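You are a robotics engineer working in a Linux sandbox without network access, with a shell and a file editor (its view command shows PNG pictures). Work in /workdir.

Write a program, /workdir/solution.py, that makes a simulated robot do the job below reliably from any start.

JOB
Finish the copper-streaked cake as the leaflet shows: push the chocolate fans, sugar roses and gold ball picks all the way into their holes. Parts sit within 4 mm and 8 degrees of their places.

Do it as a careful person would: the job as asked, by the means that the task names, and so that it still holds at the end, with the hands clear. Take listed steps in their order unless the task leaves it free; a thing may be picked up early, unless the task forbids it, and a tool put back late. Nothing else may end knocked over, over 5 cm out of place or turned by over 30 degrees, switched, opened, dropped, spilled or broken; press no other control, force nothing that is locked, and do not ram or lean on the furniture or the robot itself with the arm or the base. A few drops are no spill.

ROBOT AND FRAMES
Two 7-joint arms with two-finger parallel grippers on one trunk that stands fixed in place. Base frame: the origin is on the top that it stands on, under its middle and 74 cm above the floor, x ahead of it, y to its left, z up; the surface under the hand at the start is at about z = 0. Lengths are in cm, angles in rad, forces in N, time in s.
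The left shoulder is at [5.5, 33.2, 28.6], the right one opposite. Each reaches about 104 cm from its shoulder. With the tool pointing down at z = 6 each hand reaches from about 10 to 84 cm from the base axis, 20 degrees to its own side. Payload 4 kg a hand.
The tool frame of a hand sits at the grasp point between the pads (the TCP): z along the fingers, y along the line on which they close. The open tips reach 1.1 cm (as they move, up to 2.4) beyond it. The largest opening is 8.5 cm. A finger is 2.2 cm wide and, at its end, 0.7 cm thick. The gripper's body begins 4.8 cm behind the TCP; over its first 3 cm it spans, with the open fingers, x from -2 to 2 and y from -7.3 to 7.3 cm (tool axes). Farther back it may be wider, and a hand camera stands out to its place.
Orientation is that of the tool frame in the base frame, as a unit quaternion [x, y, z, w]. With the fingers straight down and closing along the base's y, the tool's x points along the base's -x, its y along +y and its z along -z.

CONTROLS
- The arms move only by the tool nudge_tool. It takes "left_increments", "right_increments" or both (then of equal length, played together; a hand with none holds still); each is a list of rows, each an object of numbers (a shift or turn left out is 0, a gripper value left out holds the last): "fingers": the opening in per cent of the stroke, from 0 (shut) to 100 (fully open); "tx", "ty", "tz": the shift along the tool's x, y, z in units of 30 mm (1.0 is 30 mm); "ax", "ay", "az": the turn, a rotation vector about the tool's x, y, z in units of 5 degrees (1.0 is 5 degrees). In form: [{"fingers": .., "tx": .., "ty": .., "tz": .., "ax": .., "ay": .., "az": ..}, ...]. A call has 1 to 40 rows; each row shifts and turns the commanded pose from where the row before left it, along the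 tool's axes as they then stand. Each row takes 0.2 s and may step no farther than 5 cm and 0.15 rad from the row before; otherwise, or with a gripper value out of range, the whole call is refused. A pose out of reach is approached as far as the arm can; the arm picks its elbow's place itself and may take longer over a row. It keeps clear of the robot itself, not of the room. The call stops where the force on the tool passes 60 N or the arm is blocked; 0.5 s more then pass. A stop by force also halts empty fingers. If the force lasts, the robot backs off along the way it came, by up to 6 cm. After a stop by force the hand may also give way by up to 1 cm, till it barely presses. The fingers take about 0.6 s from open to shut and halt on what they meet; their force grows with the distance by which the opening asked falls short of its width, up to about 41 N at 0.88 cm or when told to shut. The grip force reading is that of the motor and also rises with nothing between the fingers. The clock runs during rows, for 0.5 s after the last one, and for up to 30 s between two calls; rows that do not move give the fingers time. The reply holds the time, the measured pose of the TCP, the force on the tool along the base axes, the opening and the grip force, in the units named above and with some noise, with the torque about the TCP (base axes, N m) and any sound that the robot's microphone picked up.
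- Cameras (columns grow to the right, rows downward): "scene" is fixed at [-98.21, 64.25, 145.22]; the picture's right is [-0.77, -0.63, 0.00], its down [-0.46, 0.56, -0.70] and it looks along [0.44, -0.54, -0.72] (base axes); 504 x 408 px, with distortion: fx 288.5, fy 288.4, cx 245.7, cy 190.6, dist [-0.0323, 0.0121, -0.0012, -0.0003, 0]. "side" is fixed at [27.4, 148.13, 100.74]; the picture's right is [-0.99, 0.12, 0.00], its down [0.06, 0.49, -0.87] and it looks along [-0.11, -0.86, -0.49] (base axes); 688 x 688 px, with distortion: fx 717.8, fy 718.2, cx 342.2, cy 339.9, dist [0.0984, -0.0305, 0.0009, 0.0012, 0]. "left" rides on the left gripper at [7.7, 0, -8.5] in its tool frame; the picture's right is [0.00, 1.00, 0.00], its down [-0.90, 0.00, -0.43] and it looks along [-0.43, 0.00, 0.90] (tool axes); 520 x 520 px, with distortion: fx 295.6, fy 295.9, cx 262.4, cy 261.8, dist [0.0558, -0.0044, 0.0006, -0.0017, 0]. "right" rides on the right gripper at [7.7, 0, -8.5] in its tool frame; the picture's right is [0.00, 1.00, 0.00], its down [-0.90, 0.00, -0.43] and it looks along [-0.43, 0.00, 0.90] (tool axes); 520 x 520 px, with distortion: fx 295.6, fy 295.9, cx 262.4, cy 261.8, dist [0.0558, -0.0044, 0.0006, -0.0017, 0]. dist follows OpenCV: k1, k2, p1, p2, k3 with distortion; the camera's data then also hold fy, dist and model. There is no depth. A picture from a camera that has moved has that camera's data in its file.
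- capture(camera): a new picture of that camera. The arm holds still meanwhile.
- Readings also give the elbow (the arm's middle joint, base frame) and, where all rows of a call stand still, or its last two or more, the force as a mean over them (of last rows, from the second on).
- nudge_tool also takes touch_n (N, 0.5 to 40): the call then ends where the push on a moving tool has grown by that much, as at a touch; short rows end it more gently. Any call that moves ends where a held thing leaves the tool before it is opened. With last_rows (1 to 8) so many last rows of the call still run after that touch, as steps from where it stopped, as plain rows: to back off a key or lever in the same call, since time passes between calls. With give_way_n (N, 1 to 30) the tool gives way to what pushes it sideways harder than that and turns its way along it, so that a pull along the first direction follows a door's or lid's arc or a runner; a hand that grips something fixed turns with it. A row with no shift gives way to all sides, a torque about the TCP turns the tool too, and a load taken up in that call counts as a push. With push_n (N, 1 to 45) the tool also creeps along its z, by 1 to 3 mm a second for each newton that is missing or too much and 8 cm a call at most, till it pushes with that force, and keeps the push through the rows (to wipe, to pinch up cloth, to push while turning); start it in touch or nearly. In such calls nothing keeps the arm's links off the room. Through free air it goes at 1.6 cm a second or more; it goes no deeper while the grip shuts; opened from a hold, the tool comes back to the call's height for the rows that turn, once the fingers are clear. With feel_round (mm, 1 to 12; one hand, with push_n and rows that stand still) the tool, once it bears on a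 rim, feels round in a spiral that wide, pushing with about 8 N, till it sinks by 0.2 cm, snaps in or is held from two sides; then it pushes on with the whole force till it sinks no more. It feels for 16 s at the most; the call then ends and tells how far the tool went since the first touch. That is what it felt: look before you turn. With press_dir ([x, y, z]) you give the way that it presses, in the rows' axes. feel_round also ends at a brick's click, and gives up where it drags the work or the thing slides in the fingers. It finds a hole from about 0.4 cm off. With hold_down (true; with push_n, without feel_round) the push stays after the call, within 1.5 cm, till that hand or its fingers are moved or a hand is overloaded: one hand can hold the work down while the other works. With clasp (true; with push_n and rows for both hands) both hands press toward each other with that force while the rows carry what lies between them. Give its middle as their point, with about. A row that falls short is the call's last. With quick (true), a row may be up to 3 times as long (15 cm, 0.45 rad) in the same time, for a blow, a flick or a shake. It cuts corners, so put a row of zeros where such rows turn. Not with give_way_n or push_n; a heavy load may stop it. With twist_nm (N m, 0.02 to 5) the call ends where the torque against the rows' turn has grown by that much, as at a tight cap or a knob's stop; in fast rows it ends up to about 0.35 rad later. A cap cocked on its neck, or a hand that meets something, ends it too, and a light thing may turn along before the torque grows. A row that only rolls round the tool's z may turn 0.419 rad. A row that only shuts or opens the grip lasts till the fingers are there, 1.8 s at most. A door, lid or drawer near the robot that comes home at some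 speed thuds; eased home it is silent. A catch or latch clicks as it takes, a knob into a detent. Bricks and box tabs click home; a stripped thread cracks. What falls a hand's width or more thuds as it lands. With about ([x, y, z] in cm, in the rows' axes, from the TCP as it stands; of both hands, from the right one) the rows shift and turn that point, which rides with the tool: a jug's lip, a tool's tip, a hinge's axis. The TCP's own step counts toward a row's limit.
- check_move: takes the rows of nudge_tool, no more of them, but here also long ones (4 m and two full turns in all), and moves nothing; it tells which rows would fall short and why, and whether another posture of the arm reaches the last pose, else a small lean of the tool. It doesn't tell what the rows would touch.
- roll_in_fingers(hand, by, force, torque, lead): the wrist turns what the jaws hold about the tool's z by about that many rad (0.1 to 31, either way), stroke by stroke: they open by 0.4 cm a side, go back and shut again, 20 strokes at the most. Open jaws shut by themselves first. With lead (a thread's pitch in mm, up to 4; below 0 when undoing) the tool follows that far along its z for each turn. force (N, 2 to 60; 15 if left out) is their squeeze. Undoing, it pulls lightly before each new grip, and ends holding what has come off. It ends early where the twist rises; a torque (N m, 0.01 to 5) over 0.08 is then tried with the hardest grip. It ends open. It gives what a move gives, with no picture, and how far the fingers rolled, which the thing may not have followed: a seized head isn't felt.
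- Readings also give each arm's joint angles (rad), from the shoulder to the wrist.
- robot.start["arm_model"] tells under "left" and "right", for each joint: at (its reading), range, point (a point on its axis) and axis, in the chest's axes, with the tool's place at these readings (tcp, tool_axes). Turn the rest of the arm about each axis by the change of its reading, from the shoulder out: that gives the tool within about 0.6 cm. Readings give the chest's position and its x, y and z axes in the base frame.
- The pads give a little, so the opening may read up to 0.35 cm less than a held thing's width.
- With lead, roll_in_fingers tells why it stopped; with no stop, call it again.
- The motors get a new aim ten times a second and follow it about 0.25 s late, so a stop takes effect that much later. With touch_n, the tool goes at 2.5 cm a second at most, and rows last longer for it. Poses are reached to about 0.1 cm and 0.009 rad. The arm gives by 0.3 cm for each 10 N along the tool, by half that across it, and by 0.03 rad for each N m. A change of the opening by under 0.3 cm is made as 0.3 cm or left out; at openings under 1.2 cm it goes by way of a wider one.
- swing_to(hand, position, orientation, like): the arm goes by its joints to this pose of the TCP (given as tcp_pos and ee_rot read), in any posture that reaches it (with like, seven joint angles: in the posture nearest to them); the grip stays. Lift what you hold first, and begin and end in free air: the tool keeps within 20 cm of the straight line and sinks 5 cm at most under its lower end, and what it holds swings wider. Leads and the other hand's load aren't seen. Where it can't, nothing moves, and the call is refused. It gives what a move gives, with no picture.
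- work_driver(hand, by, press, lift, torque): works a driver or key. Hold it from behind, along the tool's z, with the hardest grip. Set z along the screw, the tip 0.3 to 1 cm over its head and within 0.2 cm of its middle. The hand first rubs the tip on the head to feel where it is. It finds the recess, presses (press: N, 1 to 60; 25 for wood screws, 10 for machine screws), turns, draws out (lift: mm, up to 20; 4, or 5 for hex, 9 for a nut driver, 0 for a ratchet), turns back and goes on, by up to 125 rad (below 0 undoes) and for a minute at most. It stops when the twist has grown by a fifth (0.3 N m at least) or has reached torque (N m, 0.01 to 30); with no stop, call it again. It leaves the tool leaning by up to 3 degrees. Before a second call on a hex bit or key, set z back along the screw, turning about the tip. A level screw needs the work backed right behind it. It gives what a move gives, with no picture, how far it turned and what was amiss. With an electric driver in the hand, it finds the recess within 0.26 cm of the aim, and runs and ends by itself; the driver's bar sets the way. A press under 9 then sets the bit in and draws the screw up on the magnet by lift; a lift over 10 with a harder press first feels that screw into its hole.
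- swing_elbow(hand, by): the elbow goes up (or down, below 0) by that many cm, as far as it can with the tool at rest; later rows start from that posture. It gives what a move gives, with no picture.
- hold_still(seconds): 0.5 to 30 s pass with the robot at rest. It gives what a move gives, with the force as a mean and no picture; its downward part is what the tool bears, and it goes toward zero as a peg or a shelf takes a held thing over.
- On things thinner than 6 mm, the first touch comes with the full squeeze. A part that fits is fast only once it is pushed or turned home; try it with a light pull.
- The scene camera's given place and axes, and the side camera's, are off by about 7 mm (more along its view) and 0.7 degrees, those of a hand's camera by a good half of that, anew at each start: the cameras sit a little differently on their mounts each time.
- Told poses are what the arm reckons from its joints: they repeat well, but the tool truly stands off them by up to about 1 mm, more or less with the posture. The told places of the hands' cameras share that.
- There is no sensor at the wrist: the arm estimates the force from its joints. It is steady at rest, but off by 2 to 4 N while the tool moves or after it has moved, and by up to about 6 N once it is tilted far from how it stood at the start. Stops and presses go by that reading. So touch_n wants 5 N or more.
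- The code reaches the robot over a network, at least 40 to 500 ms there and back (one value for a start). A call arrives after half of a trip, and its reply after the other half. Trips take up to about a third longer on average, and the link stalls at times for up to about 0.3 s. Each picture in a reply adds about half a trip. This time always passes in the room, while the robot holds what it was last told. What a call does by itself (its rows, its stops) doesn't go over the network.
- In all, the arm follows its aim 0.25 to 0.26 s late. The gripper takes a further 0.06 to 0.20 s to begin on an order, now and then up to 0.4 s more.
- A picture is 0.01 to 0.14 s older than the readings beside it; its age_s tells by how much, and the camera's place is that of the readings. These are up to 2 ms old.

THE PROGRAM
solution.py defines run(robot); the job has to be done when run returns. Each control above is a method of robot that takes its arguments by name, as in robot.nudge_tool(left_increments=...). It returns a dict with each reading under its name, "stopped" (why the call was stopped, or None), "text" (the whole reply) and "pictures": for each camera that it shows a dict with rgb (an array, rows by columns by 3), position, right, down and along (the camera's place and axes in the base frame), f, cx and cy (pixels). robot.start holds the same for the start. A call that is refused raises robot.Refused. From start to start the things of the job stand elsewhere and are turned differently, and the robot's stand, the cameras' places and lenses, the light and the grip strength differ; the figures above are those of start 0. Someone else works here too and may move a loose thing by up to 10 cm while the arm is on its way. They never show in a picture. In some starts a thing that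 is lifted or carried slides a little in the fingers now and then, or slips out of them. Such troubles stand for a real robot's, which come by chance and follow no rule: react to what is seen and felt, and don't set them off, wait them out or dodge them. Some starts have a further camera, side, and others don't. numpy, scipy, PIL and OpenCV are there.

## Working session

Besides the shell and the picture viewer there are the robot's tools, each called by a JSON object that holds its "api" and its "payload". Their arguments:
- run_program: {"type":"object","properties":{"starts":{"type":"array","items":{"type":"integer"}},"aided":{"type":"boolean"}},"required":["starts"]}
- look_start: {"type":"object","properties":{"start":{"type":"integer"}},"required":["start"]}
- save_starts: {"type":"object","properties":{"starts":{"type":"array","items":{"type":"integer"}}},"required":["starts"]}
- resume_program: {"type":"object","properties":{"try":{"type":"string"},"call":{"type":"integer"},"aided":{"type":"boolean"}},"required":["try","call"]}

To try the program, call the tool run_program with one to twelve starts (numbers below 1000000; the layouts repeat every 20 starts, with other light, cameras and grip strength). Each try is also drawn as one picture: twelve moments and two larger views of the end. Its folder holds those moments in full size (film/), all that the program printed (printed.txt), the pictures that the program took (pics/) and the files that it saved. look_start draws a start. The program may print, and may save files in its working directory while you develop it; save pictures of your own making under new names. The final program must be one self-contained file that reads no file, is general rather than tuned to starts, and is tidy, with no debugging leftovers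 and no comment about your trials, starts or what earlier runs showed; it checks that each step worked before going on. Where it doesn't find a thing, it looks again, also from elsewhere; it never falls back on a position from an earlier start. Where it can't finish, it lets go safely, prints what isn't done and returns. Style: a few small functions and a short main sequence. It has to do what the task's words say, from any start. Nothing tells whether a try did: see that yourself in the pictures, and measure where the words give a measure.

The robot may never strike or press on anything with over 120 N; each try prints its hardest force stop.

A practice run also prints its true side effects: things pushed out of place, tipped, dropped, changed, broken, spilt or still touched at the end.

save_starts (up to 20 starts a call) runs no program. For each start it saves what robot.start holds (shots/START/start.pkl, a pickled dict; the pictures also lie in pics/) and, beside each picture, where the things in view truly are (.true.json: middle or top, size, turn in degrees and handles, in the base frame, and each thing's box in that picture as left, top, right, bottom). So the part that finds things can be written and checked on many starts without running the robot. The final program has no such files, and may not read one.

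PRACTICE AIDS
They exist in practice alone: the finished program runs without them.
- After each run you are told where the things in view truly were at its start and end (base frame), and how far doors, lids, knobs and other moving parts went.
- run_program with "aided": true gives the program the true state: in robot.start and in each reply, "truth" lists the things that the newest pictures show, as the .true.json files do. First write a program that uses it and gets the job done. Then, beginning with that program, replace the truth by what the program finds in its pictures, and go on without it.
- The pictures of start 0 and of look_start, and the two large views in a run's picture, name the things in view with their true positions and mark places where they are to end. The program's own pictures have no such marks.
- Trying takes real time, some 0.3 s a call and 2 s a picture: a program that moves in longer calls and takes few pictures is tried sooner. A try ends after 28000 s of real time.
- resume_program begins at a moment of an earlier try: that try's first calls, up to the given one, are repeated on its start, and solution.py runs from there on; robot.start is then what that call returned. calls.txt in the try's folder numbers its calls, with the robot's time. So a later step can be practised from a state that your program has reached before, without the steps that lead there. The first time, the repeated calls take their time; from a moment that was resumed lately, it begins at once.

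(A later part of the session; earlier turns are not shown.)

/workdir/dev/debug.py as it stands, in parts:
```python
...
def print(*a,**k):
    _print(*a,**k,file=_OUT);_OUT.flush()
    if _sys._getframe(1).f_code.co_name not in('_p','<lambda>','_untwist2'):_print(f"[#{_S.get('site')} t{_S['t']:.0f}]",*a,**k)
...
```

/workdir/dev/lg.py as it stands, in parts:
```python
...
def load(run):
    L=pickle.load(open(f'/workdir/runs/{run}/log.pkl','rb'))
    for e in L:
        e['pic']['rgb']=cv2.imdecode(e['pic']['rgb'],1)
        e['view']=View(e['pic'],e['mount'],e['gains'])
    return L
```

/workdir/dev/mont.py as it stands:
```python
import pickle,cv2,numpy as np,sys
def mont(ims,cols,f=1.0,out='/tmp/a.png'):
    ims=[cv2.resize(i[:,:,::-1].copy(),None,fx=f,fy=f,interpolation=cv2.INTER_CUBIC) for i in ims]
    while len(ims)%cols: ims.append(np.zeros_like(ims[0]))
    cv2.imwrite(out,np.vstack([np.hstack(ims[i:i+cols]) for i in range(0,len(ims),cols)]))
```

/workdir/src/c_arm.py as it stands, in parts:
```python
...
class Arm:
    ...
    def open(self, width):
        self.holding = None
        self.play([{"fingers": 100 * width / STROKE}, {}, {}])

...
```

```bash
cd /workdir; cat src/b_vision.py src/c_arm.py
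```

```text
# ---------------------------------------------------------------- pictures

class View:
    """A hand camera's picture. The mount (shift, turn) corrects the camera's told pose."""

    def __init__(self, picture, mount=np.zeros(6), gains=1.0):
        self.picture = picture
        self.gains = gains
        told = np.array([picture["right"], picture["down"], picture["along"]]).T
        self.origin = picture["position"] + told @ mount[:3]
        self.axes = told @ spin(mount[3:])

    def seen_from(self, arm):
        """The same view in the frame of that arm's tool."""
        view = copy(self)
        view.origin, view.axes = (self.origin - arm.position) @ arm.axes, arm.axes.T @ self.axes
        return view

    def project(self, points):
        picture = self.picture
        local = (points - self.origin) @ self.axes
        x, y = (local[..., i] / np.maximum(local[..., 2], 1e-3) for i in (0, 1))
        k1, k2, p1, p2, k3 = picture.get("dist", np.zeros(5))
        r2 = np.minimum(x * x + y * y, 3.0)
        bulge = 1 + r2 * (k1 + r2 * (k2 + r2 * k3))
        near_x, near_y = np.clip(x, -2, 2), np.clip(y, -2, 2)
        u = x * bulge + 2 * p1 * near_x * near_y + p2 * (r2 + 2 * near_x ** 2)
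        v = y * bulge + 2 * p2 * near_x * near_y + p1 * (r2 + 2 * near_y ** 2)
        return np.stack([picture["f"] * u + picture["cx"],
                         picture.get("fy", picture["f"]) * v + picture["cy"]], axis=-1)

    def ray(self, point):
        return self.origin, unit(point - self.origin)

    def on_plane(self, point, anchor, normal):
        """The point of a plane which lies on the same line of sight."""
        sight = point - self.origin
        return self.origin + sight * ((anchor - self.origin) @ normal) / (sight @ normal)

    def patch(self, centre, axes, span, step):
        """The picture laid onto a square of a plane: its colours and its points."""
        ticks = np.arange(-round(span / step), round(span / step) + 1) * step
        points = centre + ticks[None, :, None] * axes[0] + ticks[:, None, None] * axes[1]
        pixels = np.clip(self.project(points), -9, 9999).astype(np.float32)
        colours = cv2.remap(self.picture["rgb"].astype(np.float32), pixels, None, cv2.INTER_LINEAR)
        return colours * np.float32(self.gains), points


def white_balance(pictures):
    """Gains that give the blue board its own hue, whatever the light."""
    pixels = np.concatenate([p["rgb"].reshape(-1, 3) for p in pictures]).astype(float)
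    board = pixels[(pixels[:, 2] > 1.08 * pixels[:, 0]) & (pixels[:, 1] > 50)]
    if len(board) < 2000:
        return np.ones(3)
    seen = np.median(board, axis=0)
    return np.array([0.87, 1.0, 1.145]) * seen[1] / seen


def has_colour(colours, name):
    red, green, blue = np.moveaxis(cv2.GaussianBlur(colours, (0, 0), 1.0) + 1, -1, 0)
    red, blue = red / green, blue / green
    return (green > 12) & {
        "cake": (red + blue < 1.81) & (red < 1.02) | (green > 243),  # glare bleaches the icing
        "gold": (blue < 0.66) & (red > 1.04) & (red < 1.55),
        "copper": (blue < 0.8) & (red > 1.45),
        "pink": (blue > 0.9) & (red > 1.35),
        "white": (abs(red - blue) < 0.15) & (abs(red + blue - 2) < 0.15),
    }[name]


def blobs(mask):
    labels, _ = ndimage.label(mask)
    sizes = np.bincount(labels.ravel())
    return [labels == label for label in range(1, len(sizes)) if sizes[label] > 20]


def find_holes(view, centre, normal, span):
    """The middles of the black holes that lie open on a plane of the cake."""
    step = 0.05
    colours, points = view.patch(centre, plane_axes(normal), span + 0.6, step)
    light = colours[..., :2].max(axis=-1)
    around = cv2.morphologyEx(cv2.GaussianBlur(light, (0, 0), 1.5), cv2.MORPH_CLOSE, np.ones((21, 21)))
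    shade = light / np.maximum(around, 20)
    icing = has_colour(colours, "cake")
    found = []
    for blob in blobs(shade < 0.5):
        if not 0.11 < blob.sum() * step ** 2 < 0.9 or shade[blob].min() > 0.33:
            continue
        gap = ndimage.distance_transform_edt(~blob) * step
        rim, surround = (gap > 0.12) & (gap < 0.2), (gap > 0.35) & (gap < 0.5)
        if np.mean(shade[rim] > 0.65) > 0.95 and icing[surround].mean() > 0.6:
            weight = np.clip(0.75 - shade, 0, 0.5) * (gap < 0.12)
            found.append(np.tensordot(weight, points) / weight.sum())
    return found


def roundness(colours, radius, slack):
    """For each pixel, how well the edges about it follow a circle (its measures in pixels)."""
    smooth = cv2.GaussianBlur(np.log(colours + 20), (0, 0), 0.6 * slack + 0.5)
    down, across = np.gradient(smooth, axis=(0, 1))
    slope = (across + 1j * down) * 10 * slack
    edges = (slope ** 2).sum(axis=-1) / ((abs(slope) ** 2).sum(axis=-1) + 0.5)
    ticks = np.arange(-int(1.4 * radius), int(1.4 * radius) + 1)
    offset = ticks[None, :] + 1j * ticks[:, None]
    ring = np.exp(-((abs(offset) - radius) / slack) ** 2)
    ring = ring * np.exp(2j * np.angle(offset)) / ring.sum()
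    return sum(cv2.filter2D(part(edges), -1, part(ring)) for part in (np.real, np.imag))


def peaks(score, points, centre, span, spacing):
    """The clear peaks of a score about a point, as (score, point), the highest first."""
    tops = (score == ndimage.maximum_filter(score, int(spacing))) & (score > 0.33)
    found = []
    for row, column in np.argwhere(tops & (np.linalg.norm(points - centre, axis=-1) < span)):
        near = np.s_[row - 3:row + 4, column - 3:column + 4]
        weight = np.maximum(score[near] - 0.93 * score[row, column], 0)
        found.append((score[row, column], np.tensordot(weight, points[near]) / weight.sum()))
    return sorted(found, key=lambda peak: -peak[0])


def find_cake(view, height):
    """The cake's top by its outline, as a list of (score, middle)."""
    step, span, centre = 0.15, 30, np.r_[view.origin[:2], height]
    radius = CAKE_WIDTH / 2 / step
    colours, points = view.patch(centre, plane_axes(Z), span + CAKE_WIDTH / 2, step)
    inside = cv2.blur(np.float32(has_colour(colours, "cake")), (int(1.4 * radius) | 1,) * 2)
    score = roundness(colours, radius, 2) * np.clip(inside / 0.6, 0, 1)
    return peaks(score, points, centre, span, 3 * radius)


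def find_heads(view, kind, centre, normal, span):
    """Round heads of a kind, as a list of (score, point on the plane)."""
    step = max(0.05, span / 200)
    radius = (1.5 if kind in (PINK, WHITE) else kind.width / 2) / step
    colours, points = view.patch(centre, plane_axes(normal), span + kind.width, step)
    colour = has_colour(colours, kind.colour).astype(np.float32)
    if kind is WHITE:  # its petals shade each other, so it is darker than the rack
        light = cv2.GaussianBlur(colours[..., 1], (0, 0), 0.15 / step)
        colour *= light < 0.82 * ndimage.maximum_filter(light, int(3.5 * radius))
    inside = cv2.blur(colour, (int(1.4 * radius) | 1,) * 2) / (0.45 if kind in BALLS else 0.8)
    score = roundness(colours, radius, 0.1 * radius) * np.clip(inside, 0, 1)
    if kind is SMALL:
        score *= cv2.blur(colour, (int(3.6 * radius) | 1,) * 2) < 0.36
    return peaks(score, points, centre, span, 3 * radius)


def find_held_ball(view, kind, guess):
    """The middle of a ball between the pads, in the tool frame, at the same x as the guess."""
    step, span = 0.04, 1.0
    radius = kind.width / 2 / step
    colours, points = view.patch(guess, plane_axes(unit(view.origin - guess)), span + kind.width, step)
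    found = peaks(roundness(colours, radius, 2), points, guess, span, 3 * radius)
    if not found:
        raise Trouble("the ball is not seen in the fingers")
    return view.on_plane(found[0][1], guess, X)


def find_fans(view, centre, span):
    """Upright fans seen from above, as (point on the level plane, azimuth of their top edge)."""
    step = max(0.06, span / 200)
    colours, points = view.patch(centre, plane_axes(Z), span + 4, step)
    copper = has_colour(colours, "copper")
    found = []
    for blob in blobs(ndimage.binary_dilation(copper, iterations=int(0.3 / step))):
        cloud = points[blob & copper]
        if len(cloud) * step ** 2 < 0.8:
            continue
        axes = np.linalg.eigh(np.cov(cloud.T))[1][:, ::-1]
        low, high = np.percentile(cloud @ axes, [1, 99], axis=0)
        middle = axes @ (low + high) / 2
        if 4.2 < high[0] - low[0] < 7.5 and distance(middle, centre) < span:
            found.append((middle, azimuth(axes[:, 0])))
    return found


def find_stem(view, guess, way, half_width, span=2.6):
    """A colourless stem before a coloured ground: its end, and a point back on its middle line."""
    step = 0.025
    axes = np.array([unit(np.cross(way, guess - view.origin)), -way])
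    colours, points = view.patch(guess, axes, span, step)
    ground = np.median(colours[:20], axis=(0, 1))
    hue = ground - ground.mean()
    pallor = 1 - cv2.GaussianBlur(colours @ hue, (0, 0), 1.5) / max(ground @ hue, 1)
    band = np.s_[:, len(pallor) // 2 - 20:len(pallor) // 2 + 20]
    shape = max(blobs(pallor > 0.5), key=lambda blob: blob[band].sum(), default=pallor > 0.5)
    first = np.argmax(shape.any(axis=1))
    widths = shape.sum(axis=1) * step / 2
    rows = [row for row in range(first + 10, min(first + 85, len(shape)))
            if 0.5 * half_width < widths[row] < 1.15 * half_width + 0.1]
    if first < 20 or len(rows) < 16:
        raise Trouble("the camera does not make out the stem")
    level = np.median(pallor[rows][shape[rows]])
    cover = np.clip((pallor / level - 0.3) / 0.4, 0, 1) * ndimage.binary_dilation(shape, iterations=4)
    line = np.polyfit(rows, cover[rows] @ np.arange(len(cover)) / cover[rows].sum(axis=1), 1)
    end = np.argmax(cover.max(axis=1) > 0.5) - 0.5
    return [points[0, 0] + step * np.array([np.polyval(line, row), row]) @ axes for row in (end, end + 60)]


def cross_edges(view):
    smooth = cv2.GaussianBlur(np.log(view.picture["rgb"].astype(np.float32) + 20), (0, 0), 1.0)
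    edges = np.sqrt(np.minimum(np.linalg.norm(np.gradient(smooth, axis=0), axis=-1), 0.15))
    return edges - cv2.blur(edges, (1, 11))


def picture_shift(before, after, strip):
    """By how many pixels the contents of a strip, given by two corners, have moved up or down."""
    (left, top), (right, bottom) = strip
    reach = 20
    match = cv2.matchTemplate(cross_edges(after)[top - reach:bottom + reach, left:right],
                              cross_edges(before)[top:bottom, left:right], cv2.TM_CCOEFF_NORMED)[:, 0]
    best = np.argmax(match[1:-1]) + 1
    low, peak, high = match[best - 1:best + 2]
    if peak < 0.15 or peak <= max(low, high):
        return reach
    return abs(best - reach + (low - high) / (2 * (low - 2 * peak + high)))


# ---------------------------------------------------------------- arms

class Arm:
    """Moves one hand through poses, each a position and a matrix of tool axes."""

    def __init__(self, robot, hand):
        self.robot, self.hand, self.reply = robot, hand, robot.start
        self.shoulder = np.add(robot.start["chest position"], robot.start["arm_model"][hand]["point"][1])
        self.mount, self.gains = np.zeros(6), 1.0
        self.holding = None

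    @property
    def position(self):
        return np.array(self.reply[self.hand + "_tcp_pos"])

    @property
    def axes(self):
        return Rotation.from_quat(self.reply[self.hand + "_ee_rot"]).as_matrix()

    @property
    def force(self):
        return np.array(self.reply[self.hand + "_wrist_force"])

    def call(self, control, **arguments):
        try:
            self.reply = control(**arguments)
        except self.robot.Refused as refusal:
            raise Trouble(f"a call was refused: {refusal}")

    def view(self, picture):
        return View(picture, self.mount, self.gains)

    def look(self):
        return self.view(self.robot.capture(camera=self.hand)["pictures"][self.hand])

    def wrist(self, position, axes):
        """The wrist's place, from the shoulder."""
        return position - 31 * axes[:, 2] - self.shoulder

    def chart(self, position, axes):
        """Position, lean and yaw; the yaw is counted so as not to cross the last joint's stop."""
        lean = turn_between(-Z, axes[:, 2])
        stop = azimuth(self.wrist(position, axes))
        yaw = azimuth(-spin(-lean) @ axes[:, 0])
        return np.r_[position, lean, stop - (stop - yaw) % 360]

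    def rows(self, poses, step):
        rows, position, axes = [], self.position, self.axes
        for pose in poses:
            start, end = self.chart(position, axes), self.chart(*pose)
            change = end - start
            turn = np.linalg.norm(change[3:6]) + abs(change[6])
            count = int(max(np.linalg.norm(change[:3]) / step, turn / 7.5)) + 1
            for point in np.linspace(start, end, count + 1)[1:]:
                next_axes = spin(point[3:6]) @ facing(point[6])
                shift = axes.T @ (point[:3] - position) / 3
                twist = Rotation.from_matrix(axes.T @ next_axes).as_rotvec(degrees=True) / 5
                rows.append(dict(zip(("tx", "ty", "tz", "ax", "ay", "az"), map(float, [*shift, *twist]))))
                position, axes = point[:3], next_axes
        return rows

    def play(self, rows, **options):
        self.call(self.robot.nudge_tool, **{self.hand + "_increments": rows}, **options)
        if self.holding and self.reply[self.hand + "_width"] < self.holding.ask + 0.13:
            self.holding = None
            raise Slipped("the part is not in the fingers")

    def move(self, *poses, step=4.0):
        """Goes through the poses and makes sure of having reached the last."""
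        rows = self.rows(poses, step)
        for first in range(0, len(rows), 40):
            self.play(rows[first:first + 40])
            if self.reply["stopped"]:
                reason = self.reply["stopped"]
                self.play([{}] * 4)
                raise Trouble(reason)
        position, axes = poses[-1]
        if distance(self.position, position) > 1.0 or np.abs(self.axes - axes).max() > 0.08:
            raise Trouble("a pose is out of reach")

    def creep(self, poses, normal, limit):
        """Goes from pose to pose. Returns whether the force along the normal kept to the limit."""
        for pose in poses:
            self.move(pose, step=0.35)
            if self.force @ normal > limit:
                return False
        return True

    def travel(self, position, axes):
        """Straight up, across over everything, and straight down to the pose."""
        height = max(TRAVEL_HEIGHT, position[2])
        self.move((np.r_[self.position[:2], height], self.axes),
                  (np.r_[position[:2], height], axes), (position, axes))

    def untwist(self):
        """The shoulder winds up as the hand goes to and fro. This unwinds it, with the hand still."""
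        self.travel(np.r_[self.shoulder[:2] + UPRIGHT_REACH, TRAVEL_HEIGHT], facing(-180))
        heading = np.radians(azimuth(UPRIGHT_REACH))
        try:
            self.call(self.robot.swing_elbow, hand=self.hand, by=40)
            angles = self.reply[self.hand + "_joint angles"]
            self.call(self.robot.swing_to, hand=self.hand,
                      position=self.reply[self.hand + "_tcp_pos"],
                      orientation=self.reply[self.hand + "_ee_rot"],
                      like=[-float(heading), 0.0, 0.0, angles[3], 0.0, angles[5], angles[6]])
        except Trouble as trouble:
            print(f"The arm's posture stays as it is: {trouble}")

    def open(self, width):
        self.holding = None
        self.play([{"fingers": 100 * width / STROKE}, {}, {}])

    def grasp(self, kind):
        self.open(kind.ask)
        self.holding = kind
        self.play([{}])
```

```bash
cd /workdir; cat src/d_job.py
```

```text
# ---------------------------------------------------------------- the cake

class Cake:
    """Where the middle of the cake's top is, how the cake is turned, and what it carries."""

    def __init__(self, centre):
        self.centre, self.yaw, self.filled = centre, 0.0, []

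    def mouth(self, site):
        return self.centre + spin(self.yaw * Z) @ site.hole

    def normal(self, site):
        return Z if site in TOP_SITES else unit((self.mouth(site) - self.centre) * [1, 1, 0])

    def head(self, site):
        return self.mouth(site) + (site.kind.length - HOLE_DEPTH) * self.normal(site)

    def match(self, view, within):
        """The open holes of the top that a view shows, as (site, point)."""
        pairs = []
        for hole in find_holes(view, self.centre, Z, 9.0):
            site = min(TOP_SITES, key=lambda site: distance(self.mouth(site), hole))
            if distance(self.mouth(site), hole) < within and site not in self.filled:
                pairs.append((site, hole))
        return pairs

    def follow(self, pairs):
        """The turntable runs freely, so the yaw is taken anew from the holes in sight."""
        def arm(point):
            return complex(*(point - self.centre)[:2])

        turns = [arm(hole) * arm(self.mouth(site)).conjugate() for site, hole in pairs]
        self.yaw += np.angle(sum(turns), deg=True)


def find_yaw(view, cake):
    """The yaw at which the leaflet's holes and the parts set so far fit the marks on the icing."""
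    icing = has_colour(view.picture["rgb"] * np.float32(view.gains), "cake")
    marks = cv2.GaussianBlur(np.float32(~icing), (0, 0), 4)
    offsets = np.array([cake.head(site) if site in cake.filled else cake.mouth(site)
                        for site in TOP_SITES]) - cake.centre
    fits = []
    for turn in range(360):
        pixels = view.project(cake.centre + offsets @ spin(turn * Z).T)
        fits.append(np.sqrt(ndimage.map_coordinates(marks, pixels.T[::-1], order=1)).sum())
    return wrap(cake.yaw + np.argmax(ndimage.gaussian_filter1d(fits, 3, mode="wrap")))


def locate_cake(left, cake):
    """Looks straight down on the cake for its middle and its yaw."""
    for _ in range(4):
        left.travel(*viewpoint(cake.centre, facing(-180, -10), 24))
        view = left.look()
        found = find_cake(view, cake.centre[2])
        if not found:
            raise Trouble("the cake is not in sight")
        middle = found[0][1]
        shift = distance(middle, cake.centre)
        if shift > 0.5:
            cake.centre = middle
        if shift < 1.5:
            break
    cake.yaw = find_yaw(view, cake)
    cake.follow(cake.match(view, 1.0))


def calibrate(left, cake):
    """Solves for the camera's mount and the cake's pose, from the fingertips and the holes.

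    It begins with the shut fingers at the station, and then views the holes from all round.
    """
    left.move((cake.centre + STATION + FINGERTIP * Z, facing(-180)))
    own = left.look()
    corner = left.position + left.axes @ FINGER_CORNER
    corner_pixel = own.project(find_stem(own, corner, -Z, FINGER_THICKNESS)[0])
    sightings = []

    def misfit(guess):
        left.mount, cake.centre, cake.yaw = guess[:6], guess[6:9], guess[9]
        gaps = [left.view(picture).project(np.array([cake.mouth(site) for site in sites])) - pixels
                for picture, sites, pixels in sightings]
        gaps.append([8 * (left.view(own.picture).project(corner) - corner_pixel)])
        return np.r_[np.concatenate(gaps).ravel(), 0.4 * left.mount]

    left.travel(*viewpoint(cake.centre, facing(-180), 20))
    for lean in [(-180, 0, 0), (-90, 0, 0), (-90, 25, 0), (-180, 0, 25), (-180, 30, 0),
                 (-180, 0, -25), (-270, 25, 0), (-270, 0, 0)]:
        left.move(viewpoint(cake.centre, facing(*lean), 20))
        view = left.look()
        pairs = cake.match(view, 1.7)
        if len(pairs) >= 4:
            sites, holes = zip(*pairs)
            sightings.append((view.picture, sites, view.project(np.array(holes))))
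            best = least_squares(misfit, np.r_[left.mount, cake.centre, cake.yaw], loss="soft_l1").x
            error = np.abs(misfit(best)).mean()
    if len(sightings) < 5 or error > 1.0:
        raise Trouble("the cake's holes do not match the leaflet")


def turn_cake(left, cake, yaw):
    """Presses the shut fingertips on the turntable's rim and leads it round to that yaw."""
    def on_rim(angle, lift):
        axes = facing(angle - 180, 20)
        corner = cake.centre + spin(angle * Z) @ [RIM_RADIUS, 0, lift - RIM_DROP]
        return corner - axes @ [FINGER_HALF_WIDTH, 0, FINGERTIP], axes

    for _ in range(6):
        locate_cake(left, cake)
        stroke = np.clip(wrap(yaw - cake.yaw), -85, 85)
        if abs(stroke) < 8:
            return
        angles = RIM_AZIMUTH + stroke * np.linspace(-0.5, 0.5, int(abs(stroke) / 5) + 2)
        left.open(0)
        left.travel(*on_rim(angles[0], 1.2))
        left.play(left.rows([on_rim(angles[0], -0.5)], 0.2), touch_n=7)
        left.play(left.rows([on_rim(angle, 0) for angle in angles[1:]], 4.0), push_n=10)
        left.move(on_rim(angles[-1], 3))
    raise Trouble("the turntable does not follow")


# ---------------------------------------------------------------- taking a part

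# point: where it is to be gripped; heading: of a fan's top edge.
Part = namedtuple("Part", "kind point heading")


def scan(left, reach):
    """Pictures of the table along a line in front of the left arm."""
    pictures = []
    for y in (60, 30, 0):
        left.travel(np.array([reach, y, TRAVEL_HEIGHT]), facing(-180))
        pictures.append(left.look().picture)
    return pictures


def find_parts(view, kind, centre, normal, span):
    """Parts of a kind about a point and at its height, as (score, Part), the clearest first."""
    if kind is FAN:
        return [(0.6, Part(kind, point - FAN_CORNER * Z, heading))
                for point, heading in find_fans(view, centre + FAN_CORNER * Z, span)]
    return [(score, Part(kind, view.on_plane(point, centre, Z), None))
            for score, point in find_heads(view, kind, centre, normal, span)]


def take_stock(left, cake, pictures):
    """The parts that stand in the racks."""
    seen, stock = [], []
    for view in map(left.view, pictures):
        for kind in (FAN, LARGE, SMALL, PINK, WHITE):
            height = cake.centre[2] + RACK_FLOOR + kind.length
            seen += find_parts(view, kind, np.r_[view.origin[:2] - [3, 0], height], Z, 20)
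    for score, part in sorted(seen, key=lambda item: -item[0]):
        off_cake = distance(part.point[:2], cake.centre[:2]) > RIM_RADIUS + 2
        if score > 0.4 and off_cake and all(distance(part.point, o.point) > 2.5 for o in stock):
            stock.append(part)
    return stock


def choose_part(left, cake, kind, stock):
    """The next part of a kind. If none is known, the table is searched from several lines."""
    for reach in (20, 28, 36):
        if all(part.kind is not kind for part in stock):
            stock[:] = take_stock(left, cake, scan(left, reach))
    parts = [part for part in stock if part.kind is kind]
    if not parts:
        raise Lacking(f"no {kind.name} stands ready")
    return max(parts, key=lambda part: distance(part.point, left.shoulder))


def grip_point(kind):
    return (FINGERTIP - kind.inset) * Z


def grasp_axes(left, cake, site, part):
    """Upright and turned as for setting, but leaning for the cake's side or close to the shoulder."""
    if site in SIDE_SITES or np.linalg.norm(left.wrist(part.point + Z, facing(0))) < 25.5:
        return facing(azimuth(left.shoulder - part.point), 15)
    yaw = site.yaw + cake.yaw
    if part.kind is FAN:
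        yaw = part.heading + 180 * round((yaw - part.heading) / 180)
    return facing(yaw)


def pick(left, cake, site, part):
    """Takes a part out of its rack. Returns how it should lie in the fingers."""
    kind = part.kind

    def over(lift):
        axes = grasp_axes(left, cake, site, part)
        return part.point + lift * Z - axes @ grip_point(kind), axes

    left.open(kind.width + 1.4)
    left.travel(*over(4.5))
    for _ in range(3):
        view = left.look()
        found = find_parts(view, kind, part.point, unit(view.origin - part.point), 2.0)
        if not found:
            raise Missing(f"the {kind.name} is not where it was")
        expected, part = part.point, found[0][1]
        if distance(expected, part.point) < 0.6:
            break
        left.move(over(4.5))
    left.move(over(1.5))
    left.move(over(0), step=1.0)
    left.grasp(kind)
    way = -left.axes[2]
    left.move(over(3.0), step=0.5)
    return Hold(kind, grip_point(kind) + kind.length * way, way, None)


def lay_down(left, cake):
    """Lets go of a held part just over the board."""
    reach = grip_point(left.holding) + left.holding.length * Z
    left.travel(cake.centre + LAY_BY + reach, facing(-180))
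    left.open(STROKE / 2)


# ---------------------------------------------------------------- measuring a held part

class Hold(namedtuple("Hold", "kind tip way view")):
    """The stem's end and direction, and the left camera's view of the part, in the tool frame."""

    @property
    def head(self):
        return self.tip - self.kind.length * self.way

    def slide(self, view):
        """By how many pixels the part has moved in a later view."""
        top, middle = self.view.project(np.array([self.tip, self.head]))
        radius = max(self.kind.width / 2, self.kind.crown) * view.picture["f"] / distance(self.head, LENS)
        half = 4 if self.kind is FAN else 0.7 * radius
        strip = [middle[0] - half, top[1] - 4], [middle[0] + half + 1, middle[1] + radius + 4]
        return picture_shift(self.view, view, np.round(strip).astype(int))

    def check(self, view, pixels):
        if self.slide(view) > pixels:
            raise Trouble("the part has slid in the fingers")


class Station:
    """A spot in free air where the right camera measures what the left hand shows it."""

    def __init__(self, left, right, spot):
        """Points the right camera at the spot and sets it true on the left fingertips."""
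        self.left, self.right, self.spot = left, right, spot
        position, axes = viewpoint(spot, facing(-90, -70), 15, off_axis=15)
        right.mount = np.zeros(6)
        right.travel(position + 12 * Z, axes)
        right.move((position, axes))
        left.open(0)
        left.travel(*self.show(FINGERTIP * Z, Z, -180))
        right.gains = white_balance([right.look().picture])
        view = right.look().seen_from(left)
        edge = np.array([0, np.sign(view.origin[1]) * FINGER_THICKNESS, FINGERTIP])
        origin, sight = view.ray(find_stem(view, edge, Z, FINGER_HALF_WIDTH)[0])
        right.mount[:3] += view.axes.T @ (edge - origin - sight * (sight @ (edge - origin)))

    def show(self, point, way, yaw):
        """The pose that has a point of the tool frame at the spot, with that way leaning down."""
        axes = spin(-STATION_LEAN * X) @ facing(yaw) @ spin(turn_between(way, Z))
        return self.spot - axes @ point, axes

    def sight(self, guess, half_width):
        """In the left tool's frame: the ray to the stem's end, and the normal of the stem's plane."""
        view = self.right.look().seen_from(self.left)
        end, upper = find_stem(view, guess.tip, guess.way, half_width)
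        return *view.ray(end), unit(np.cross(end - view.origin, upper - view.origin))

    def measure(self, guess):
        """Shows the held part from two sides, to find how its stem lies."""
        left, (along_x, along_y) = self.left, guess.kind.stem
        left.travel(*self.show(guess.tip, guess.way, -90))
        first_eye, _, first_normal = self.sight(guess, along_y)
        left.move(self.show(guess.tip, guess.way, -180))
        view = left.look().seen_from(left)
        eye, sight, normal = self.sight(guess, along_x)
        tip = eye + sight * (first_normal @ (first_eye - eye)) / (first_normal @ sight)
        way = unit(np.cross(first_normal, normal))
        return Hold(guess.kind, tip, way * np.sign(way @ guess.way), view)


def follow_ball(hold, picture, with_stem):
    """The hold after a ball has run along the pads. Its stem, where it shows, gives its swing."""
    length, view = hold.kind.length, copy(hold.view)
    view.picture = picture
    now, before = (find_held_ball(v, hold.kind, hold.head) for v in (view, hold.view))
    head, way = hold.head + (now - before) * Z, hold.way
    if with_stem:
        end, _ = find_stem(view, head + length * way, way, hold.kind.stem[1], span=1.6)
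        eye, sight = view.ray(end - 0.12 * way)  # glare makes a lit stem look longer
        across = eye + sight * (sight @ (head - eye)) - head
        way = unit(across + sight * np.sqrt(max(length ** 2 - across @ across, 0)))
    return Hold(hold.kind, head + length * way, way, view)


# ---------------------------------------------------------------- setting a part

def setting_axes(cake, site, way):
    """The hand's axes that put a stem, lying that way in the tool frame, along the site's hole."""
    normal = cake.normal(site)
    if site in TOP_SITES:
        axes = facing(site.yaw + cake.yaw)
    else:  # rolled, to keep the last joint off its stop
        axes = spin(35 * normal) @ facing(azimuth(normal), -75)
    return spin(turn_between(axes @ way, -normal)) @ axes


def side_waypoints(cake, site, pose):
    """From an upright hand over the table down to one beside a pose at the cake's side."""
    normal = cake.normal(site)
    above = np.r_[(cake.mouth(site) + 11 * normal)[:2], TRAVEL_HEIGHT]
    beside = pose[0] + 3 * normal + 5 * np.cross(Z, normal) + 2 * Z
    return (above, facing(-180)), (beside, pose[1])


def sight_hole(view, cake, site, within):
    mouth = cake.mouth(site)
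    holes = find_holes(view, mouth, cake.normal(site), within)
    hole = min(holes, key=lambda hole: distance(hole, mouth), default=None)
    if hole is None or distance(hole, mouth) > within:
        raise Missing("the hole is not in sight")
    return hole


def stem_pose(cake, site, hold, point):
    """The pose that has the stem's end at a point, lined up with the site's hole."""
    axes = setting_axes(cake, site, hold.way)
    return point - axes @ hold.tip, axes


def hover(cake, site, hold):
    """The pose with the stem before its hole, but a little aside so as not to hide it."""
    position, axes = stem_pose(cake, site, hold, cake.mouth(site) + 2.6 * cake.normal(site))
    return position - (site.kind.stem[0] + 0.2) * axes[:, 0], axes


def approach(left, cake, site, hold):
    """Brings the stem before its hole. Returns the hole's mouth as seen from there."""
    if site in TOP_SITES:
        left.travel(*hover(cake, site, hold))
        view = left.look()
        cake.follow(cake.match(view, 1.2))
        return sight_hole(view, cake, site, 0.5)
    above, beside = side_waypoints(cake, site, hover(cake, site, hold))
    left.untwist()
    left.travel(*above)
    left.move(beside)
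    view = left.look()
    mouth = sight_hole(view, cake, site, 1.8)
    first_ray = view.ray(mouth)
    cake.follow([(site, mouth)])
    left.move(hover(cake, site, hold))
    view = left.look()
    mouth = nearest_point([first_ray, view.ray(sight_hole(view, cake, site, 0.6))])
    cake.follow([(site, mouth)])
    return mouth


def line_up(left, cake, site, hold, mouth):
    """Brings the stem's end up to the mouth, and follows a ball that slides meanwhile."""
    for _ in range(4):
        view = left.look()
        if site.kind in BALLS and hold.slide(view) > 0.8:
            hold = follow_ball(hold, view.picture, with_stem=site in SIDE_SITES)
        hold.check(view, 0.8)
        for gap in (1.2, 0.4):
            left.move(stem_pose(cake, site, hold, mouth + gap * cake.normal(site)), step=0.35)
        if hold.slide(left.look()) <= 0.8:
            return hold
        left.move(hover(cake, site, hold), step=1.0)
    raise Trouble("the part keeps sliding in the fingers")


def withdraw(left, cake, site):
    """Backs off along the hole's axis, and from the cake's side on up to an upright hand."""
    normal = cake.normal(site)
    height = (left.position + FINGERTIP * left.axes[:, 2] - cake.mouth(site)) @ normal
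    pose = left.position + max(5.5 - height, 0) * normal, left.axes
    left.move(pose, step=1.0)
    if site in SIDE_SITES:
        left.move(*side_waypoints(cake, site, pose)[::-1])


def insert(left, cake, site, hold, mouth):
    """Leads the stem in by small steps, and lets go where it is home or binds well inside."""
    normal = cake.normal(site)
    corner = np.array([FINGER_HALF_WIDTH, site.kind.width / 2 + FINGER_THICKNESS])
    bare = (hold.tip - FINGERTIP * Z) @ hold.way - corner @ abs(hold.way[:2])
    deepest = min(HOLE_DEPTH - 0.05, bare - 0.1)
    depths = [depth for depth in (0.1, 0.4, 0.7, 1.0, 1.3, 1.7, 2.1) if depth < deepest] + [deepest]
    poses = [stem_pose(cake, site, hold, mouth - depth * normal) for depth in depths]
    free = left.force @ normal
    if not left.creep(poses[:3], normal, free + 3.5):
        raise Trouble("the stem meets resistance")
    hold.check(left.look(), 2.5)
    left.creep(poses[3:], normal, free + 4.5)
    hold.check(left.look(), 15)
    left.open(site.kind.width + 0.45)
    left.move((left.position + 4 * normal, left.axes), step=1.0)


def misplacement(view, cake, site):
    """How far the part at a site is seen off its place, across the line of sight."""
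    origin, sight = view.ray(cake.head(site))
    found = find_parts(view, site.kind, cake.head(site), -sight, 1.5)
    return np.linalg.norm(np.cross(found[0][1].point - origin, sight)) if found else np.inf


def push_home(left, cake, site):
    """Pushes a part that stands proud in with the shut fingertips."""
    normal, axes = cake.normal(site), setting_axes(cake, site, Z)
    touch = cake.head(site) + (site.kind.crown + FINGERTIP) * normal
    left.move((touch + 2.5 * normal, axes))
    left.open(0)
    poses = [(touch + gap * normal, axes) for gap in np.linspace(2, 0, 9)]
    left.creep(poses, normal, left.force @ normal + 5)
    left.move((touch + 3 * normal, axes), step=1.0)
    left.open(site.kind.width + 0.45)


def sits_home(left, cake, site):
    """Looks at the part just set, from farther off if need be, and pushes it on if it is proud."""
    for _ in range(3):
        off = misplacement(left.look(), cake, site)
        if off < (0.45 if site in TOP_SITES else 0.2):
            return True
        if off < 1.5:
            push_home(left, cake, site)
        else:
            left.move((left.position + 1.5 * cake.normal(site), left.axes))
    return False


def set_part(left, station, cake, site, hold):
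    """Measures the held part and sets it, beginning anew whenever a step goes amiss."""
    for _ in range(10):
        try:
            hold = station.measure(hold)
            try:
                mouth = approach(left, cake, site, hold)
                hold = line_up(left, cake, site, hold, mouth)
                insert(left, cake, site, hold, mouth)
                cake.filled.append(site)
                return sits_home(left, cake, site)
            finally:
                withdraw(left, cake, site)
        except Trouble as trouble:
            if not left.holding:
                raise
            print(f"{site.kind.name}: {trouble}; trying again")
            if isinstance(trouble, Missing):
                locate_cake(left, cake)
    lay_down(left, cake)
    return False


def fill(left, station, cake, site, stock):
    """Fetches a part for a site and sets it. Returns whether it was seen sitting home."""
    for _ in range(6):
        try:
            part = choose_part(left, cake, site.kind, stock)
            hold = pick(left, cake, site, part)
            stock[:] = [other for other in stock if other is not part]
            return set_part(left, station, cake, site, hold)
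        except Trouble as trouble:
            print(f"{site.kind.name}: {trouble}")
            if left.holding:
                lay_down(left, cake)
            if site in cake.filled or isinstance(trouble, Lacking):
                break
            if isinstance(trouble, Missing):
                stock.clear()
    return False


# ---------------------------------------------------------------- the main sequence

def prepare(left, right):
    """Finds the cake and the parts, and sets both cameras true."""
    right.travel(RIGHT_ASIDE, facing(-90))
    for reach in (20, 32, 44):
        try:
            pictures = scan(left, reach)
            left.gains = white_balance(pictures)
            found = [top for p in pictures for top in find_cake(left.view(p), CAKE_HEIGHT)]
            if not found:
                raise Missing("the cake is not in sight")
            cake = Cake(max(found, key=lambda top: top[0])[1])
            locate_cake(left, cake)
            station = Station(left, right, cake.centre + STATION)
            calibrate(left, cake)
            return cake, station, take_stock(left, cake, pictures)
        except Trouble as trouble:
            print(trouble)
    raise Trouble("the work could not be sighted")


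def clear(arm):
    try:
        arm.move((np.r_[arm.position[:2], TRAVEL_HEIGHT], arm.axes))
    except Trouble as trouble:
        print(f"The {arm.hand} hand is not clear: {trouble}")


def run(robot):
    left, right = Arm(robot, "left"), Arm(robot, "right")
    done = []
    try:
        cake, station, stock = prepare(left, right)
        first_yaw = cake.yaw
        done += [site for site in TOP_SITES if fill(left, station, cake, site, stock)]
        turn_cake(left, cake, SIDE_AZIMUTH - azimuth(np.sum([s.hole for s in SIDE_SITES], axis=0)))
        done += [site for site in SIDE_SITES if fill(left, station, cake, site, stock)]
        turn_cake(left, cake, first_yaw)
    except Trouble as trouble:
        print(f"Stopped early: {trouble}")
    clear(left)
    clear(right)
    for number, site in enumerate(LEAFLET, 1):
        if site not in done:
            print(f"Not done: part {number} of the leaflet, a {site.kind.name}")
```

```bash
cd /workdir; cat dev/debug.py; cat dev/build.sh; cat dev/res.py; cat dev/lg.py; grep -v ^stock runs/020_start19/trace.txt | tail -120
```

```text
# ---- development logging (not part of the final program)
import pickle as _pk, sys as _sys, time as _time, traceback as _tb
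np.set_printoptions(precision=2,suppress=True,linewidth=170)
_LOG=[];_S={'truth':None,'t':0};_MOV=[]
_look=Arm.look
def _look2(self):
    L=_S['left'];p0=L.position;v=_look(self)
    _LOG.append(dict(fn=_sys._getframe(1).f_code.co_name,hand=self.hand,pic=v.picture,mount=np.array(self.mount),gains=self.gains,t=_S['t'],p0=p0,p=L.position,R=L.axes,site=_S.get('site'),truth=_S['truth'],cake=(_S['cake'].centre.copy(),_S['cake'].yaw) if 'cake' in _S else None));return v
Arm.look=_look2
_play=Arm.play
def _play2(self,rows,**k):
    if self.hand=='left':_S['left']=self
    try:_play(self,rows,**k)
    finally:
        _S['t']=self.reply['time'];_S['truth']=self.reply.get('truth');fn=_sys._getframe(2).f_code.co_name
        _MOV.append(dict(t=_S['t'],fn=fn,hand=self.hand,site=_S.get('site'),p=self.position,R=self.axes,F=self.force,w=self.reply[self.hand+'_width'],g=self.reply[self.hand+'_grasp_force'],truth=_S['truth'],stopped=self.reply['stopped'],q=np.array(self.reply[self.hand+'_joint angles'])))
        if fn=='creep':_p('%.1f'%(self.force@_S['cake'].normal(LEAFLET[_S['site']])))
        e=[l for l in self.reply['text'].split('\n') if not l.startswith(('left_','right_','left joints','right joints','time','chest','head pan','truth'))]
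        if e and not k and 'out of reach' not in str(e): print('  !!',_S['t'],fn,str(e)[:160])
Arm.play=_play2
_untwist=Arm.untwist
def _untwist2(self):
    q=np.array(self.reply[self.hand+'_joint angles']);t=self.reply['time'];_untwist(self);_p('UNTWIST',q,'->',np.array(self.reply[self.hand+'_joint angles']),round(self.reply['time']-t,1),self.reply['stopped'])
Arm.untwist=_untwist2
def _near(p):
    T=[t for t in _S['truth'] or [] if 'size' in t and 'cake' not in t['name'] and 'turnt' not in t['name']]
    return min(T,key=lambda t:np.linalg.norm(np.array(t['centre'])-p)) if T else None
def _wrap(name,after=None,before=None):
    f=globals()[name]
    def g(*a,**k):
        if before: before(*a)
        r=f(*a,**k)
        if after: after(r,*a)
        return r
    globals()[name]=g
_OUT=open('trace.txt','w')
_print=print
def print(*a,**k):
    _print(*a,**k,file=_OUT);_OUT.flush()
    if _sys._getframe(1).f_code.co_name not in('_p','<lambda>','_untwist2'):_print(f"[#{_S.get('site')} t{_S['t']:.0f}]",*a,**k)
def _p(*a): print(*a,end=' ')
_wrap('calibrate',lambda r,l,c:print('cal',l.mount,c.centre,round(c.yaw,2),l.gains))
def _wrapm(c,name,after):
    f=getattr(c,name)
    def g(*a,**k):
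        r=f(*a,**k);after(r,*a);return r
    setattr(c,name,g)
_wrapm(Station,'__init__',lambda r,s,l,ri,sp:print('station',ri.mount[:3],ri.gains))
_wrap('take_stock',lambda r,*a:print('stock',[(p.kind.name[:2],*p.point[:2].round(1).tolist()) for p in r]))
_wrap('locate_cake',lambda r,l,c:print('cake',c.centre,round(c.yaw,1)),lambda l,c:_S.update(cake=c))
def _fill(l,r,c,site,st): _S['site']=LEAFLET.index(site);_p(f"#{_S['site']} t{_S['t']:.0f}")
_wrap('fill',lambda *a:print(),_fill)
_wrap('pick',lambda r,*a:_S.update(h0=r))
def _insp(h,st,g):
    l=st.left;h0=_S['h0'];_p('| tip',h.tip-h0.tip,'tilt',turn_between(h0.way,h.way)[:2].round(1),'N',l.reply['left_grasp_force'])
    _LOG[-1]['hold']=(h.tip,h.way)
_wrapm(Station,'measure',_insp)
_wrap('follow_ball',lambda h,g,*a:_p('FOLLOW',h.tip-g.tip,'tilt',turn_between(g.way,h.way)[:2].round(1)))
_wrap('approach',lambda r,l,c,s,h:_p('hole',r-c.mouth(s),'yaw %.1f'%c.yaw))
_wrap('picture_shift',lambda r,*a:_p('<%.1f>'%r))
def _mis(r,v,c,s):
    t=_near(c.mouth(s));_p('off %.2f'%r,*((t['centre'],t['tilt']) if t else ()))
_wrap('misplacement',_mis)
_wrap('push_home',lambda *a:_p('PUSH'))
_run=run
def run(robot):
    try:_run(robot)
    except Exception:_tb.print_exc(file=_sys.stdout)
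    finally:
        for e in _LOG: e['pic']=dict(e['pic'],rgb=cv2.imencode('.png',e['pic']['rgb'])[1])
        _pk.dump(_LOG,open('log.pkl','wb'));_pk.dump(_MOV,open('mov.pkl','wb'));_OUT.close()
cd /workdir; cat src/a_head.py src/b_vision.py src/c_arm.py src/d_job.py > solution.py
[ "$1" = final ] || cat dev/debug.py >> solution.py
python -c "import ast;ast.parse(open('solution.py').read())"; wc -l solution.py
"""Judge runs from the logged truth: last seen pose of each part relative to the cake."""
exec(open('/workdir/dev/lg.py').read())
for run in sys.argv[1:]:
    M=pickle.load(open(f'/workdir/runs/{run}/mov.pkl','rb'))
    F=max(np.linalg.norm(m['F']) for m in M if m['fn'] in('creep',))
    t=open(f'/workdir/runs/{run}/trace.txt').read()
    print(run,'t',M[-1]['t'],'maxF insert %.1f'%F,'follow',t.count('FOLLOW'),'retry',t.count('trying again'),'push',t.count('PUSH'),'notdone',t.count('Not done'))
import pickle,cv2,numpy as np,sys
sys.path.insert(0,'/workdir/dev')
from mont import mont
for f in ('a_head','b_vision','c_arm','d_job'): exec(open(f'/workdir/src/{f}.py').read())
np.set_printoptions(precision=2,suppress=True,linewidth=170)
def load(run):
    L=pickle.load(open(f'/workdir/runs/{run}/log.pkl','rb'))
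    for e in L:
        e['pic']['rgb']=cv2.imdecode(e['pic']['rgb'],1)
        e['view']=View(e['pic'],e['mount'],e['gains'])
    return L
cake [28.92 30.28 16.5 ] -0.3
station [-0.11 -0.16 -0.02] [1.04 1.   1.04]
cal [ 0.1  -0.47  0.44 -0.81  0.35 -0.59] [29.18 30.08 16.49] 0.49 [1.02 1.   1.04]
#0 t59 | tip [ 0.24 -0.05 -0.03] tilt [0.1 0.6] N 31.9 hole [ 0.05 -0.08 -0.  ] yaw 0.6 <0.4> <0.3> 1.4 1.8 2.7 <0.2> 1.3 1.4 2.4 1.9 2.2 <0.1> off 0.09 [35.0, 33.4, 17.8] 0 
#1 t106 | tip [ 0.14 -0.02 -0.08] tilt [0.4 0.3] N 31.1 hole [-0.06 -0.07  0.  ] yaw 1.4 <0.3> <0.2> 1.5 2.5 1.7 <0.2> 1.7 4.5 3.6 2.3 4.0 <0.0> off 0.19 [35.0, 26.9, 17.8] 2 
#2 t154 | tip [ 0.04  0.34 -0.07] tilt [-4.   0.8] N 5.7 hole [ 0.07 -0.03 -0.  ] yaw 2.2 <0.1> <0.1> <0.0> 2.1 4.7 2.8 <0.5> 1.0 0.7 0.9 1.6 1.9 <0.2> off 0.10 [30.2, 36.9, 16.8] 2 
#3 t200 | tip [ 0.08  0.21 -0.05] tilt [-3.2 -2. ] N 6.6 hole [-0.05 -0.04 -0.  ] yaw 1.9 <0.0> <0.0> <0.1> 1.0 1.8 1.8 <0.3> 2.0 0.8 2.0 2.7 4.0 <0.1> off 0.08 [30.4, 27.7, 16.8] 2 
#4 t243 | tip [-0.4   0.05  0.  ] tilt [-1.   0.9] N 14.5 hole [ 0.02 -0.03 -0.  ] yaw 1.6 <0.2> <0.1> 1.5 2.7 2.0 <0.1> 1.8 1.0 2.9 3.2 2.1 <0.1> off 0.23 [30.1, 32.4, 16.4] 0 
#5 t286 | tip [-0.38  0.02 -0.09] tilt [-0.4 -1.1] N 13.7 hole [0.06 0.01 0.  ] yaw 2.8 <0.0> <0.0> 2.3 3.0 1.8 <0.2> 2.5 1.1 2.9 2.5 1.2 <0.0> off 0.35 [25.2, 35.7, 16.4] 2 
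#6 t330 | tip [-0.56 -0.04 -0.08] tilt [ 0.6 -2.6] N 14.1 hole [-0.05 -0.02  0.  ] yaw 2.3 <0.1> <0.3> 1.6 0.4 2.0 <0.2> 1.0 0.8 1.2 2.7 2.9 <0.3> off 0.30 [30.0, 23.1, 16.4] 2 
#7 t372 | tip [-0.09  0.22 -0.2 ] tilt [-3.   0.1] N 8.3 hole [ 0.01  0.02 -0.  ] yaw 1.4 <0.1> <0.1> <0.5> 1.3 2.2 1.2 <0.4> 2.0 2.0 2.7 4.4 2.5 <0.2> off 0.10 [25.4, 30.8, 16.2] 2 
#8 t417 | tip [ 0.08  0.14 -0.14] tilt [-1.8  0.1] N 7.2 hole [-0.03  0.    0.  ] yaw -0.0 <0.1> <0.1> <0.0> 2.4 2.6 3.1 <0.3> 0.5 3.2 1.1 1.6 2.8 <0.5> off 0.01 [25.2, 24.7, 16.2] 2 
#9 t461 | tip [ 0.11  0.22 -0.05] tilt [-3.5  1.6] N 7.8 hole [-0.01  0.    0.  ] yaw -0.6 <0.1> <0.1> <0.3> 2.0 2.1 1.4 <0.2> 2.8 2.5 3.0 1.8 3.4 <0.5> off 0.06 [21.9, 32.8, 16.2] 0 
cake [29.18 30.08 16.49] -1.6
cake [29.18 30.08 16.49] -76.6
#10 t525 | tip [-0.08  0.36 -0.14] tilt [-5.   0.9] N 6.7 UNTWIST [-0.15  0.96 -1.15  1.75  0.49  0.83 -0.98] -> [-1.45  0.02 -0.35  1.87  0.01  1.24  1.09] 13.4 None hole [-0.02 -0.1  -0.04] yaw -76.8 <0.1> <0.1> <0.7> -0.3 0.5 0.4 <0.4> 0.2 0.8 0.9 0.3 0.4 <20.0> small ball pick: the part has slid in the fingers; trying again
| tip [-0.03  0.35 -0.16] tilt [-5.7  2. ] N 7.1 UNTWIST [ 0.06  0.8  -0.81  1.67  0.15  0.87 -0.72] -> [-1.35  0.02 -0.25  1.89  0.01  1.24  1.09] 9.4 None hole [-0.01 -0.06 -0.03] yaw -76.8 <0.6> <0.6> <0.4> 1.5 0.7 1.1 <0.3> 0.3 0.2 -1.8 0.7 0.2 <20.0> small ball pick: the part has slid in the fingers; trying again
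| tip [ 0.03  0.36 -0.17] tilt [-5.6  1.6] N 7.2 UNTWIST [ 0.09  0.79 -0.76  1.65  0.1   0.89 -0.69] -> [-1.22  0.03 -0.13  1.88 -0.    1.24  1.1 ] 9.1 None hole [-0.02 -0.14 -0.09] yaw -76.4 <0.5> <0.5> <0.3> 2.0 5.3 small ball pick: the stem meets resistance; trying again
| tip [-0.15  0.36 -0.37] tilt [-5.8  0.6] N 6.9 UNTWIST [ 0.12  0.77 -0.7   1.66  0.03  0.88 -0.63] -> [-1.11  0.01 -0.01  1.89  0.    1.24  1.1 ] 7.9 None hole [-0.02 -0.16 -0.09] yaw -76.4 <0.6> <0.6> <0.3> -0.7 0.2 0.8 <0.1> 0.5 1.2 0.4 2.1 1.7 <20.0> small ball pick: the part has slid in the fingers; trying again
| tip [-0.08  0.42 -0.4 ] tilt [-6.4  2.3] N 7.0 UNTWIST [ 0.15  0.74 -0.65  1.68  0.    0.84 -0.61] -> [-0.96  0.01  0.13  1.89 -0.    1.24  1.1 ] 8.6 None hole [-0.02 -0.12 -0.03] yaw -76.4 <0.2> <0.2> <0.2> 0.0 -0.4 -0.3 <0.1> 1.7 0.8 1.3 1.3 -0.6 <20.0> small ball pick: the part has slid in the fingers; trying again
| tip [-0.07  0.4  -0.38] tilt [-6.1  1.9] N 7.0 UNTWIST [ 0.19  0.74 -0.59  1.64 -0.05  0.9  -0.55] -> [-0.89  0.01  0.21  1.9  -0.01  1.24  1.1 ] 8.8 None hole [-0.01 -0.06 -0.02] yaw -76.6 <0.0> <0.0> <0.2> -0.2 0.0 -0.6 <0.2> -0.2 0.8 0.0 -0.9 0.0 <0.1> off 0.37 [30.7, 40.3, 9.8] 92 0.7 0.9 -0.2 0.9 0.4 0.4 -0.4 -0.3 2.7 PUSH off 0.15 [30.7, 40.1, 9.8] 92 
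#11 t832 | tip [-0.12  0.22  0.05] tilt [-2.6 -0.1] N 7.2 UNTWIST [ 0.07  0.72 -0.66  1.76 -0.12  0.76 -0.45] -> [-1.    0.01  0.1   1.9   0.    1.23  1.1 ] 8.0 None hole [ 0.03 -0.05 -0.01] yaw -76.6 <0.4> <0.4> <0.0> 1.6 2.7 1.8 <0.2> 2.0 3.6 1.1 1.4 2.2 <0.1> off 0.06 [23.2, 38.0, 12.2] 92 
cake [29.18 30.08 16.49] -76.6
cake [29.18 30.08 16.49] 1.4
```

```bash
cd /workdir; cat > /tmp/t.py <<'E'
exec(open('/workdir/dev/lg.py').read())
L=load('020_start19')
E=[e for e in L if e['site']==10 and e['hand']=='left' and e['fn'] in('measure','insert','line_up')]
for e in E: print(e['fn'],e['t'])
ims=[cv2.resize(e['pic']['rgb'][100:420,130:390],None,fx=1,fy=1) for e in E[:18]]
mont(ims,6,1)
E
python /tmp/t.py
```

```text
measure 548.0
line_up 570.1
line_up 573.7
insert 576.9
insert 582.5
measure 599.6
line_up 617.6
line_up 621.2
insert 624.4
insert 629.9
measure 647.0
line_up 664.6
line_up 668.2
measure 686.7
line_up 702.5
line_up 706.1
insert 709.3
insert 714.5
measure 731.3
line_up 748.5
line_up 752.5
insert 755.7
insert 761.3
measure 778.4
line_up 795.0
line_up 798.7
insert 801.9
insert 807.1
```

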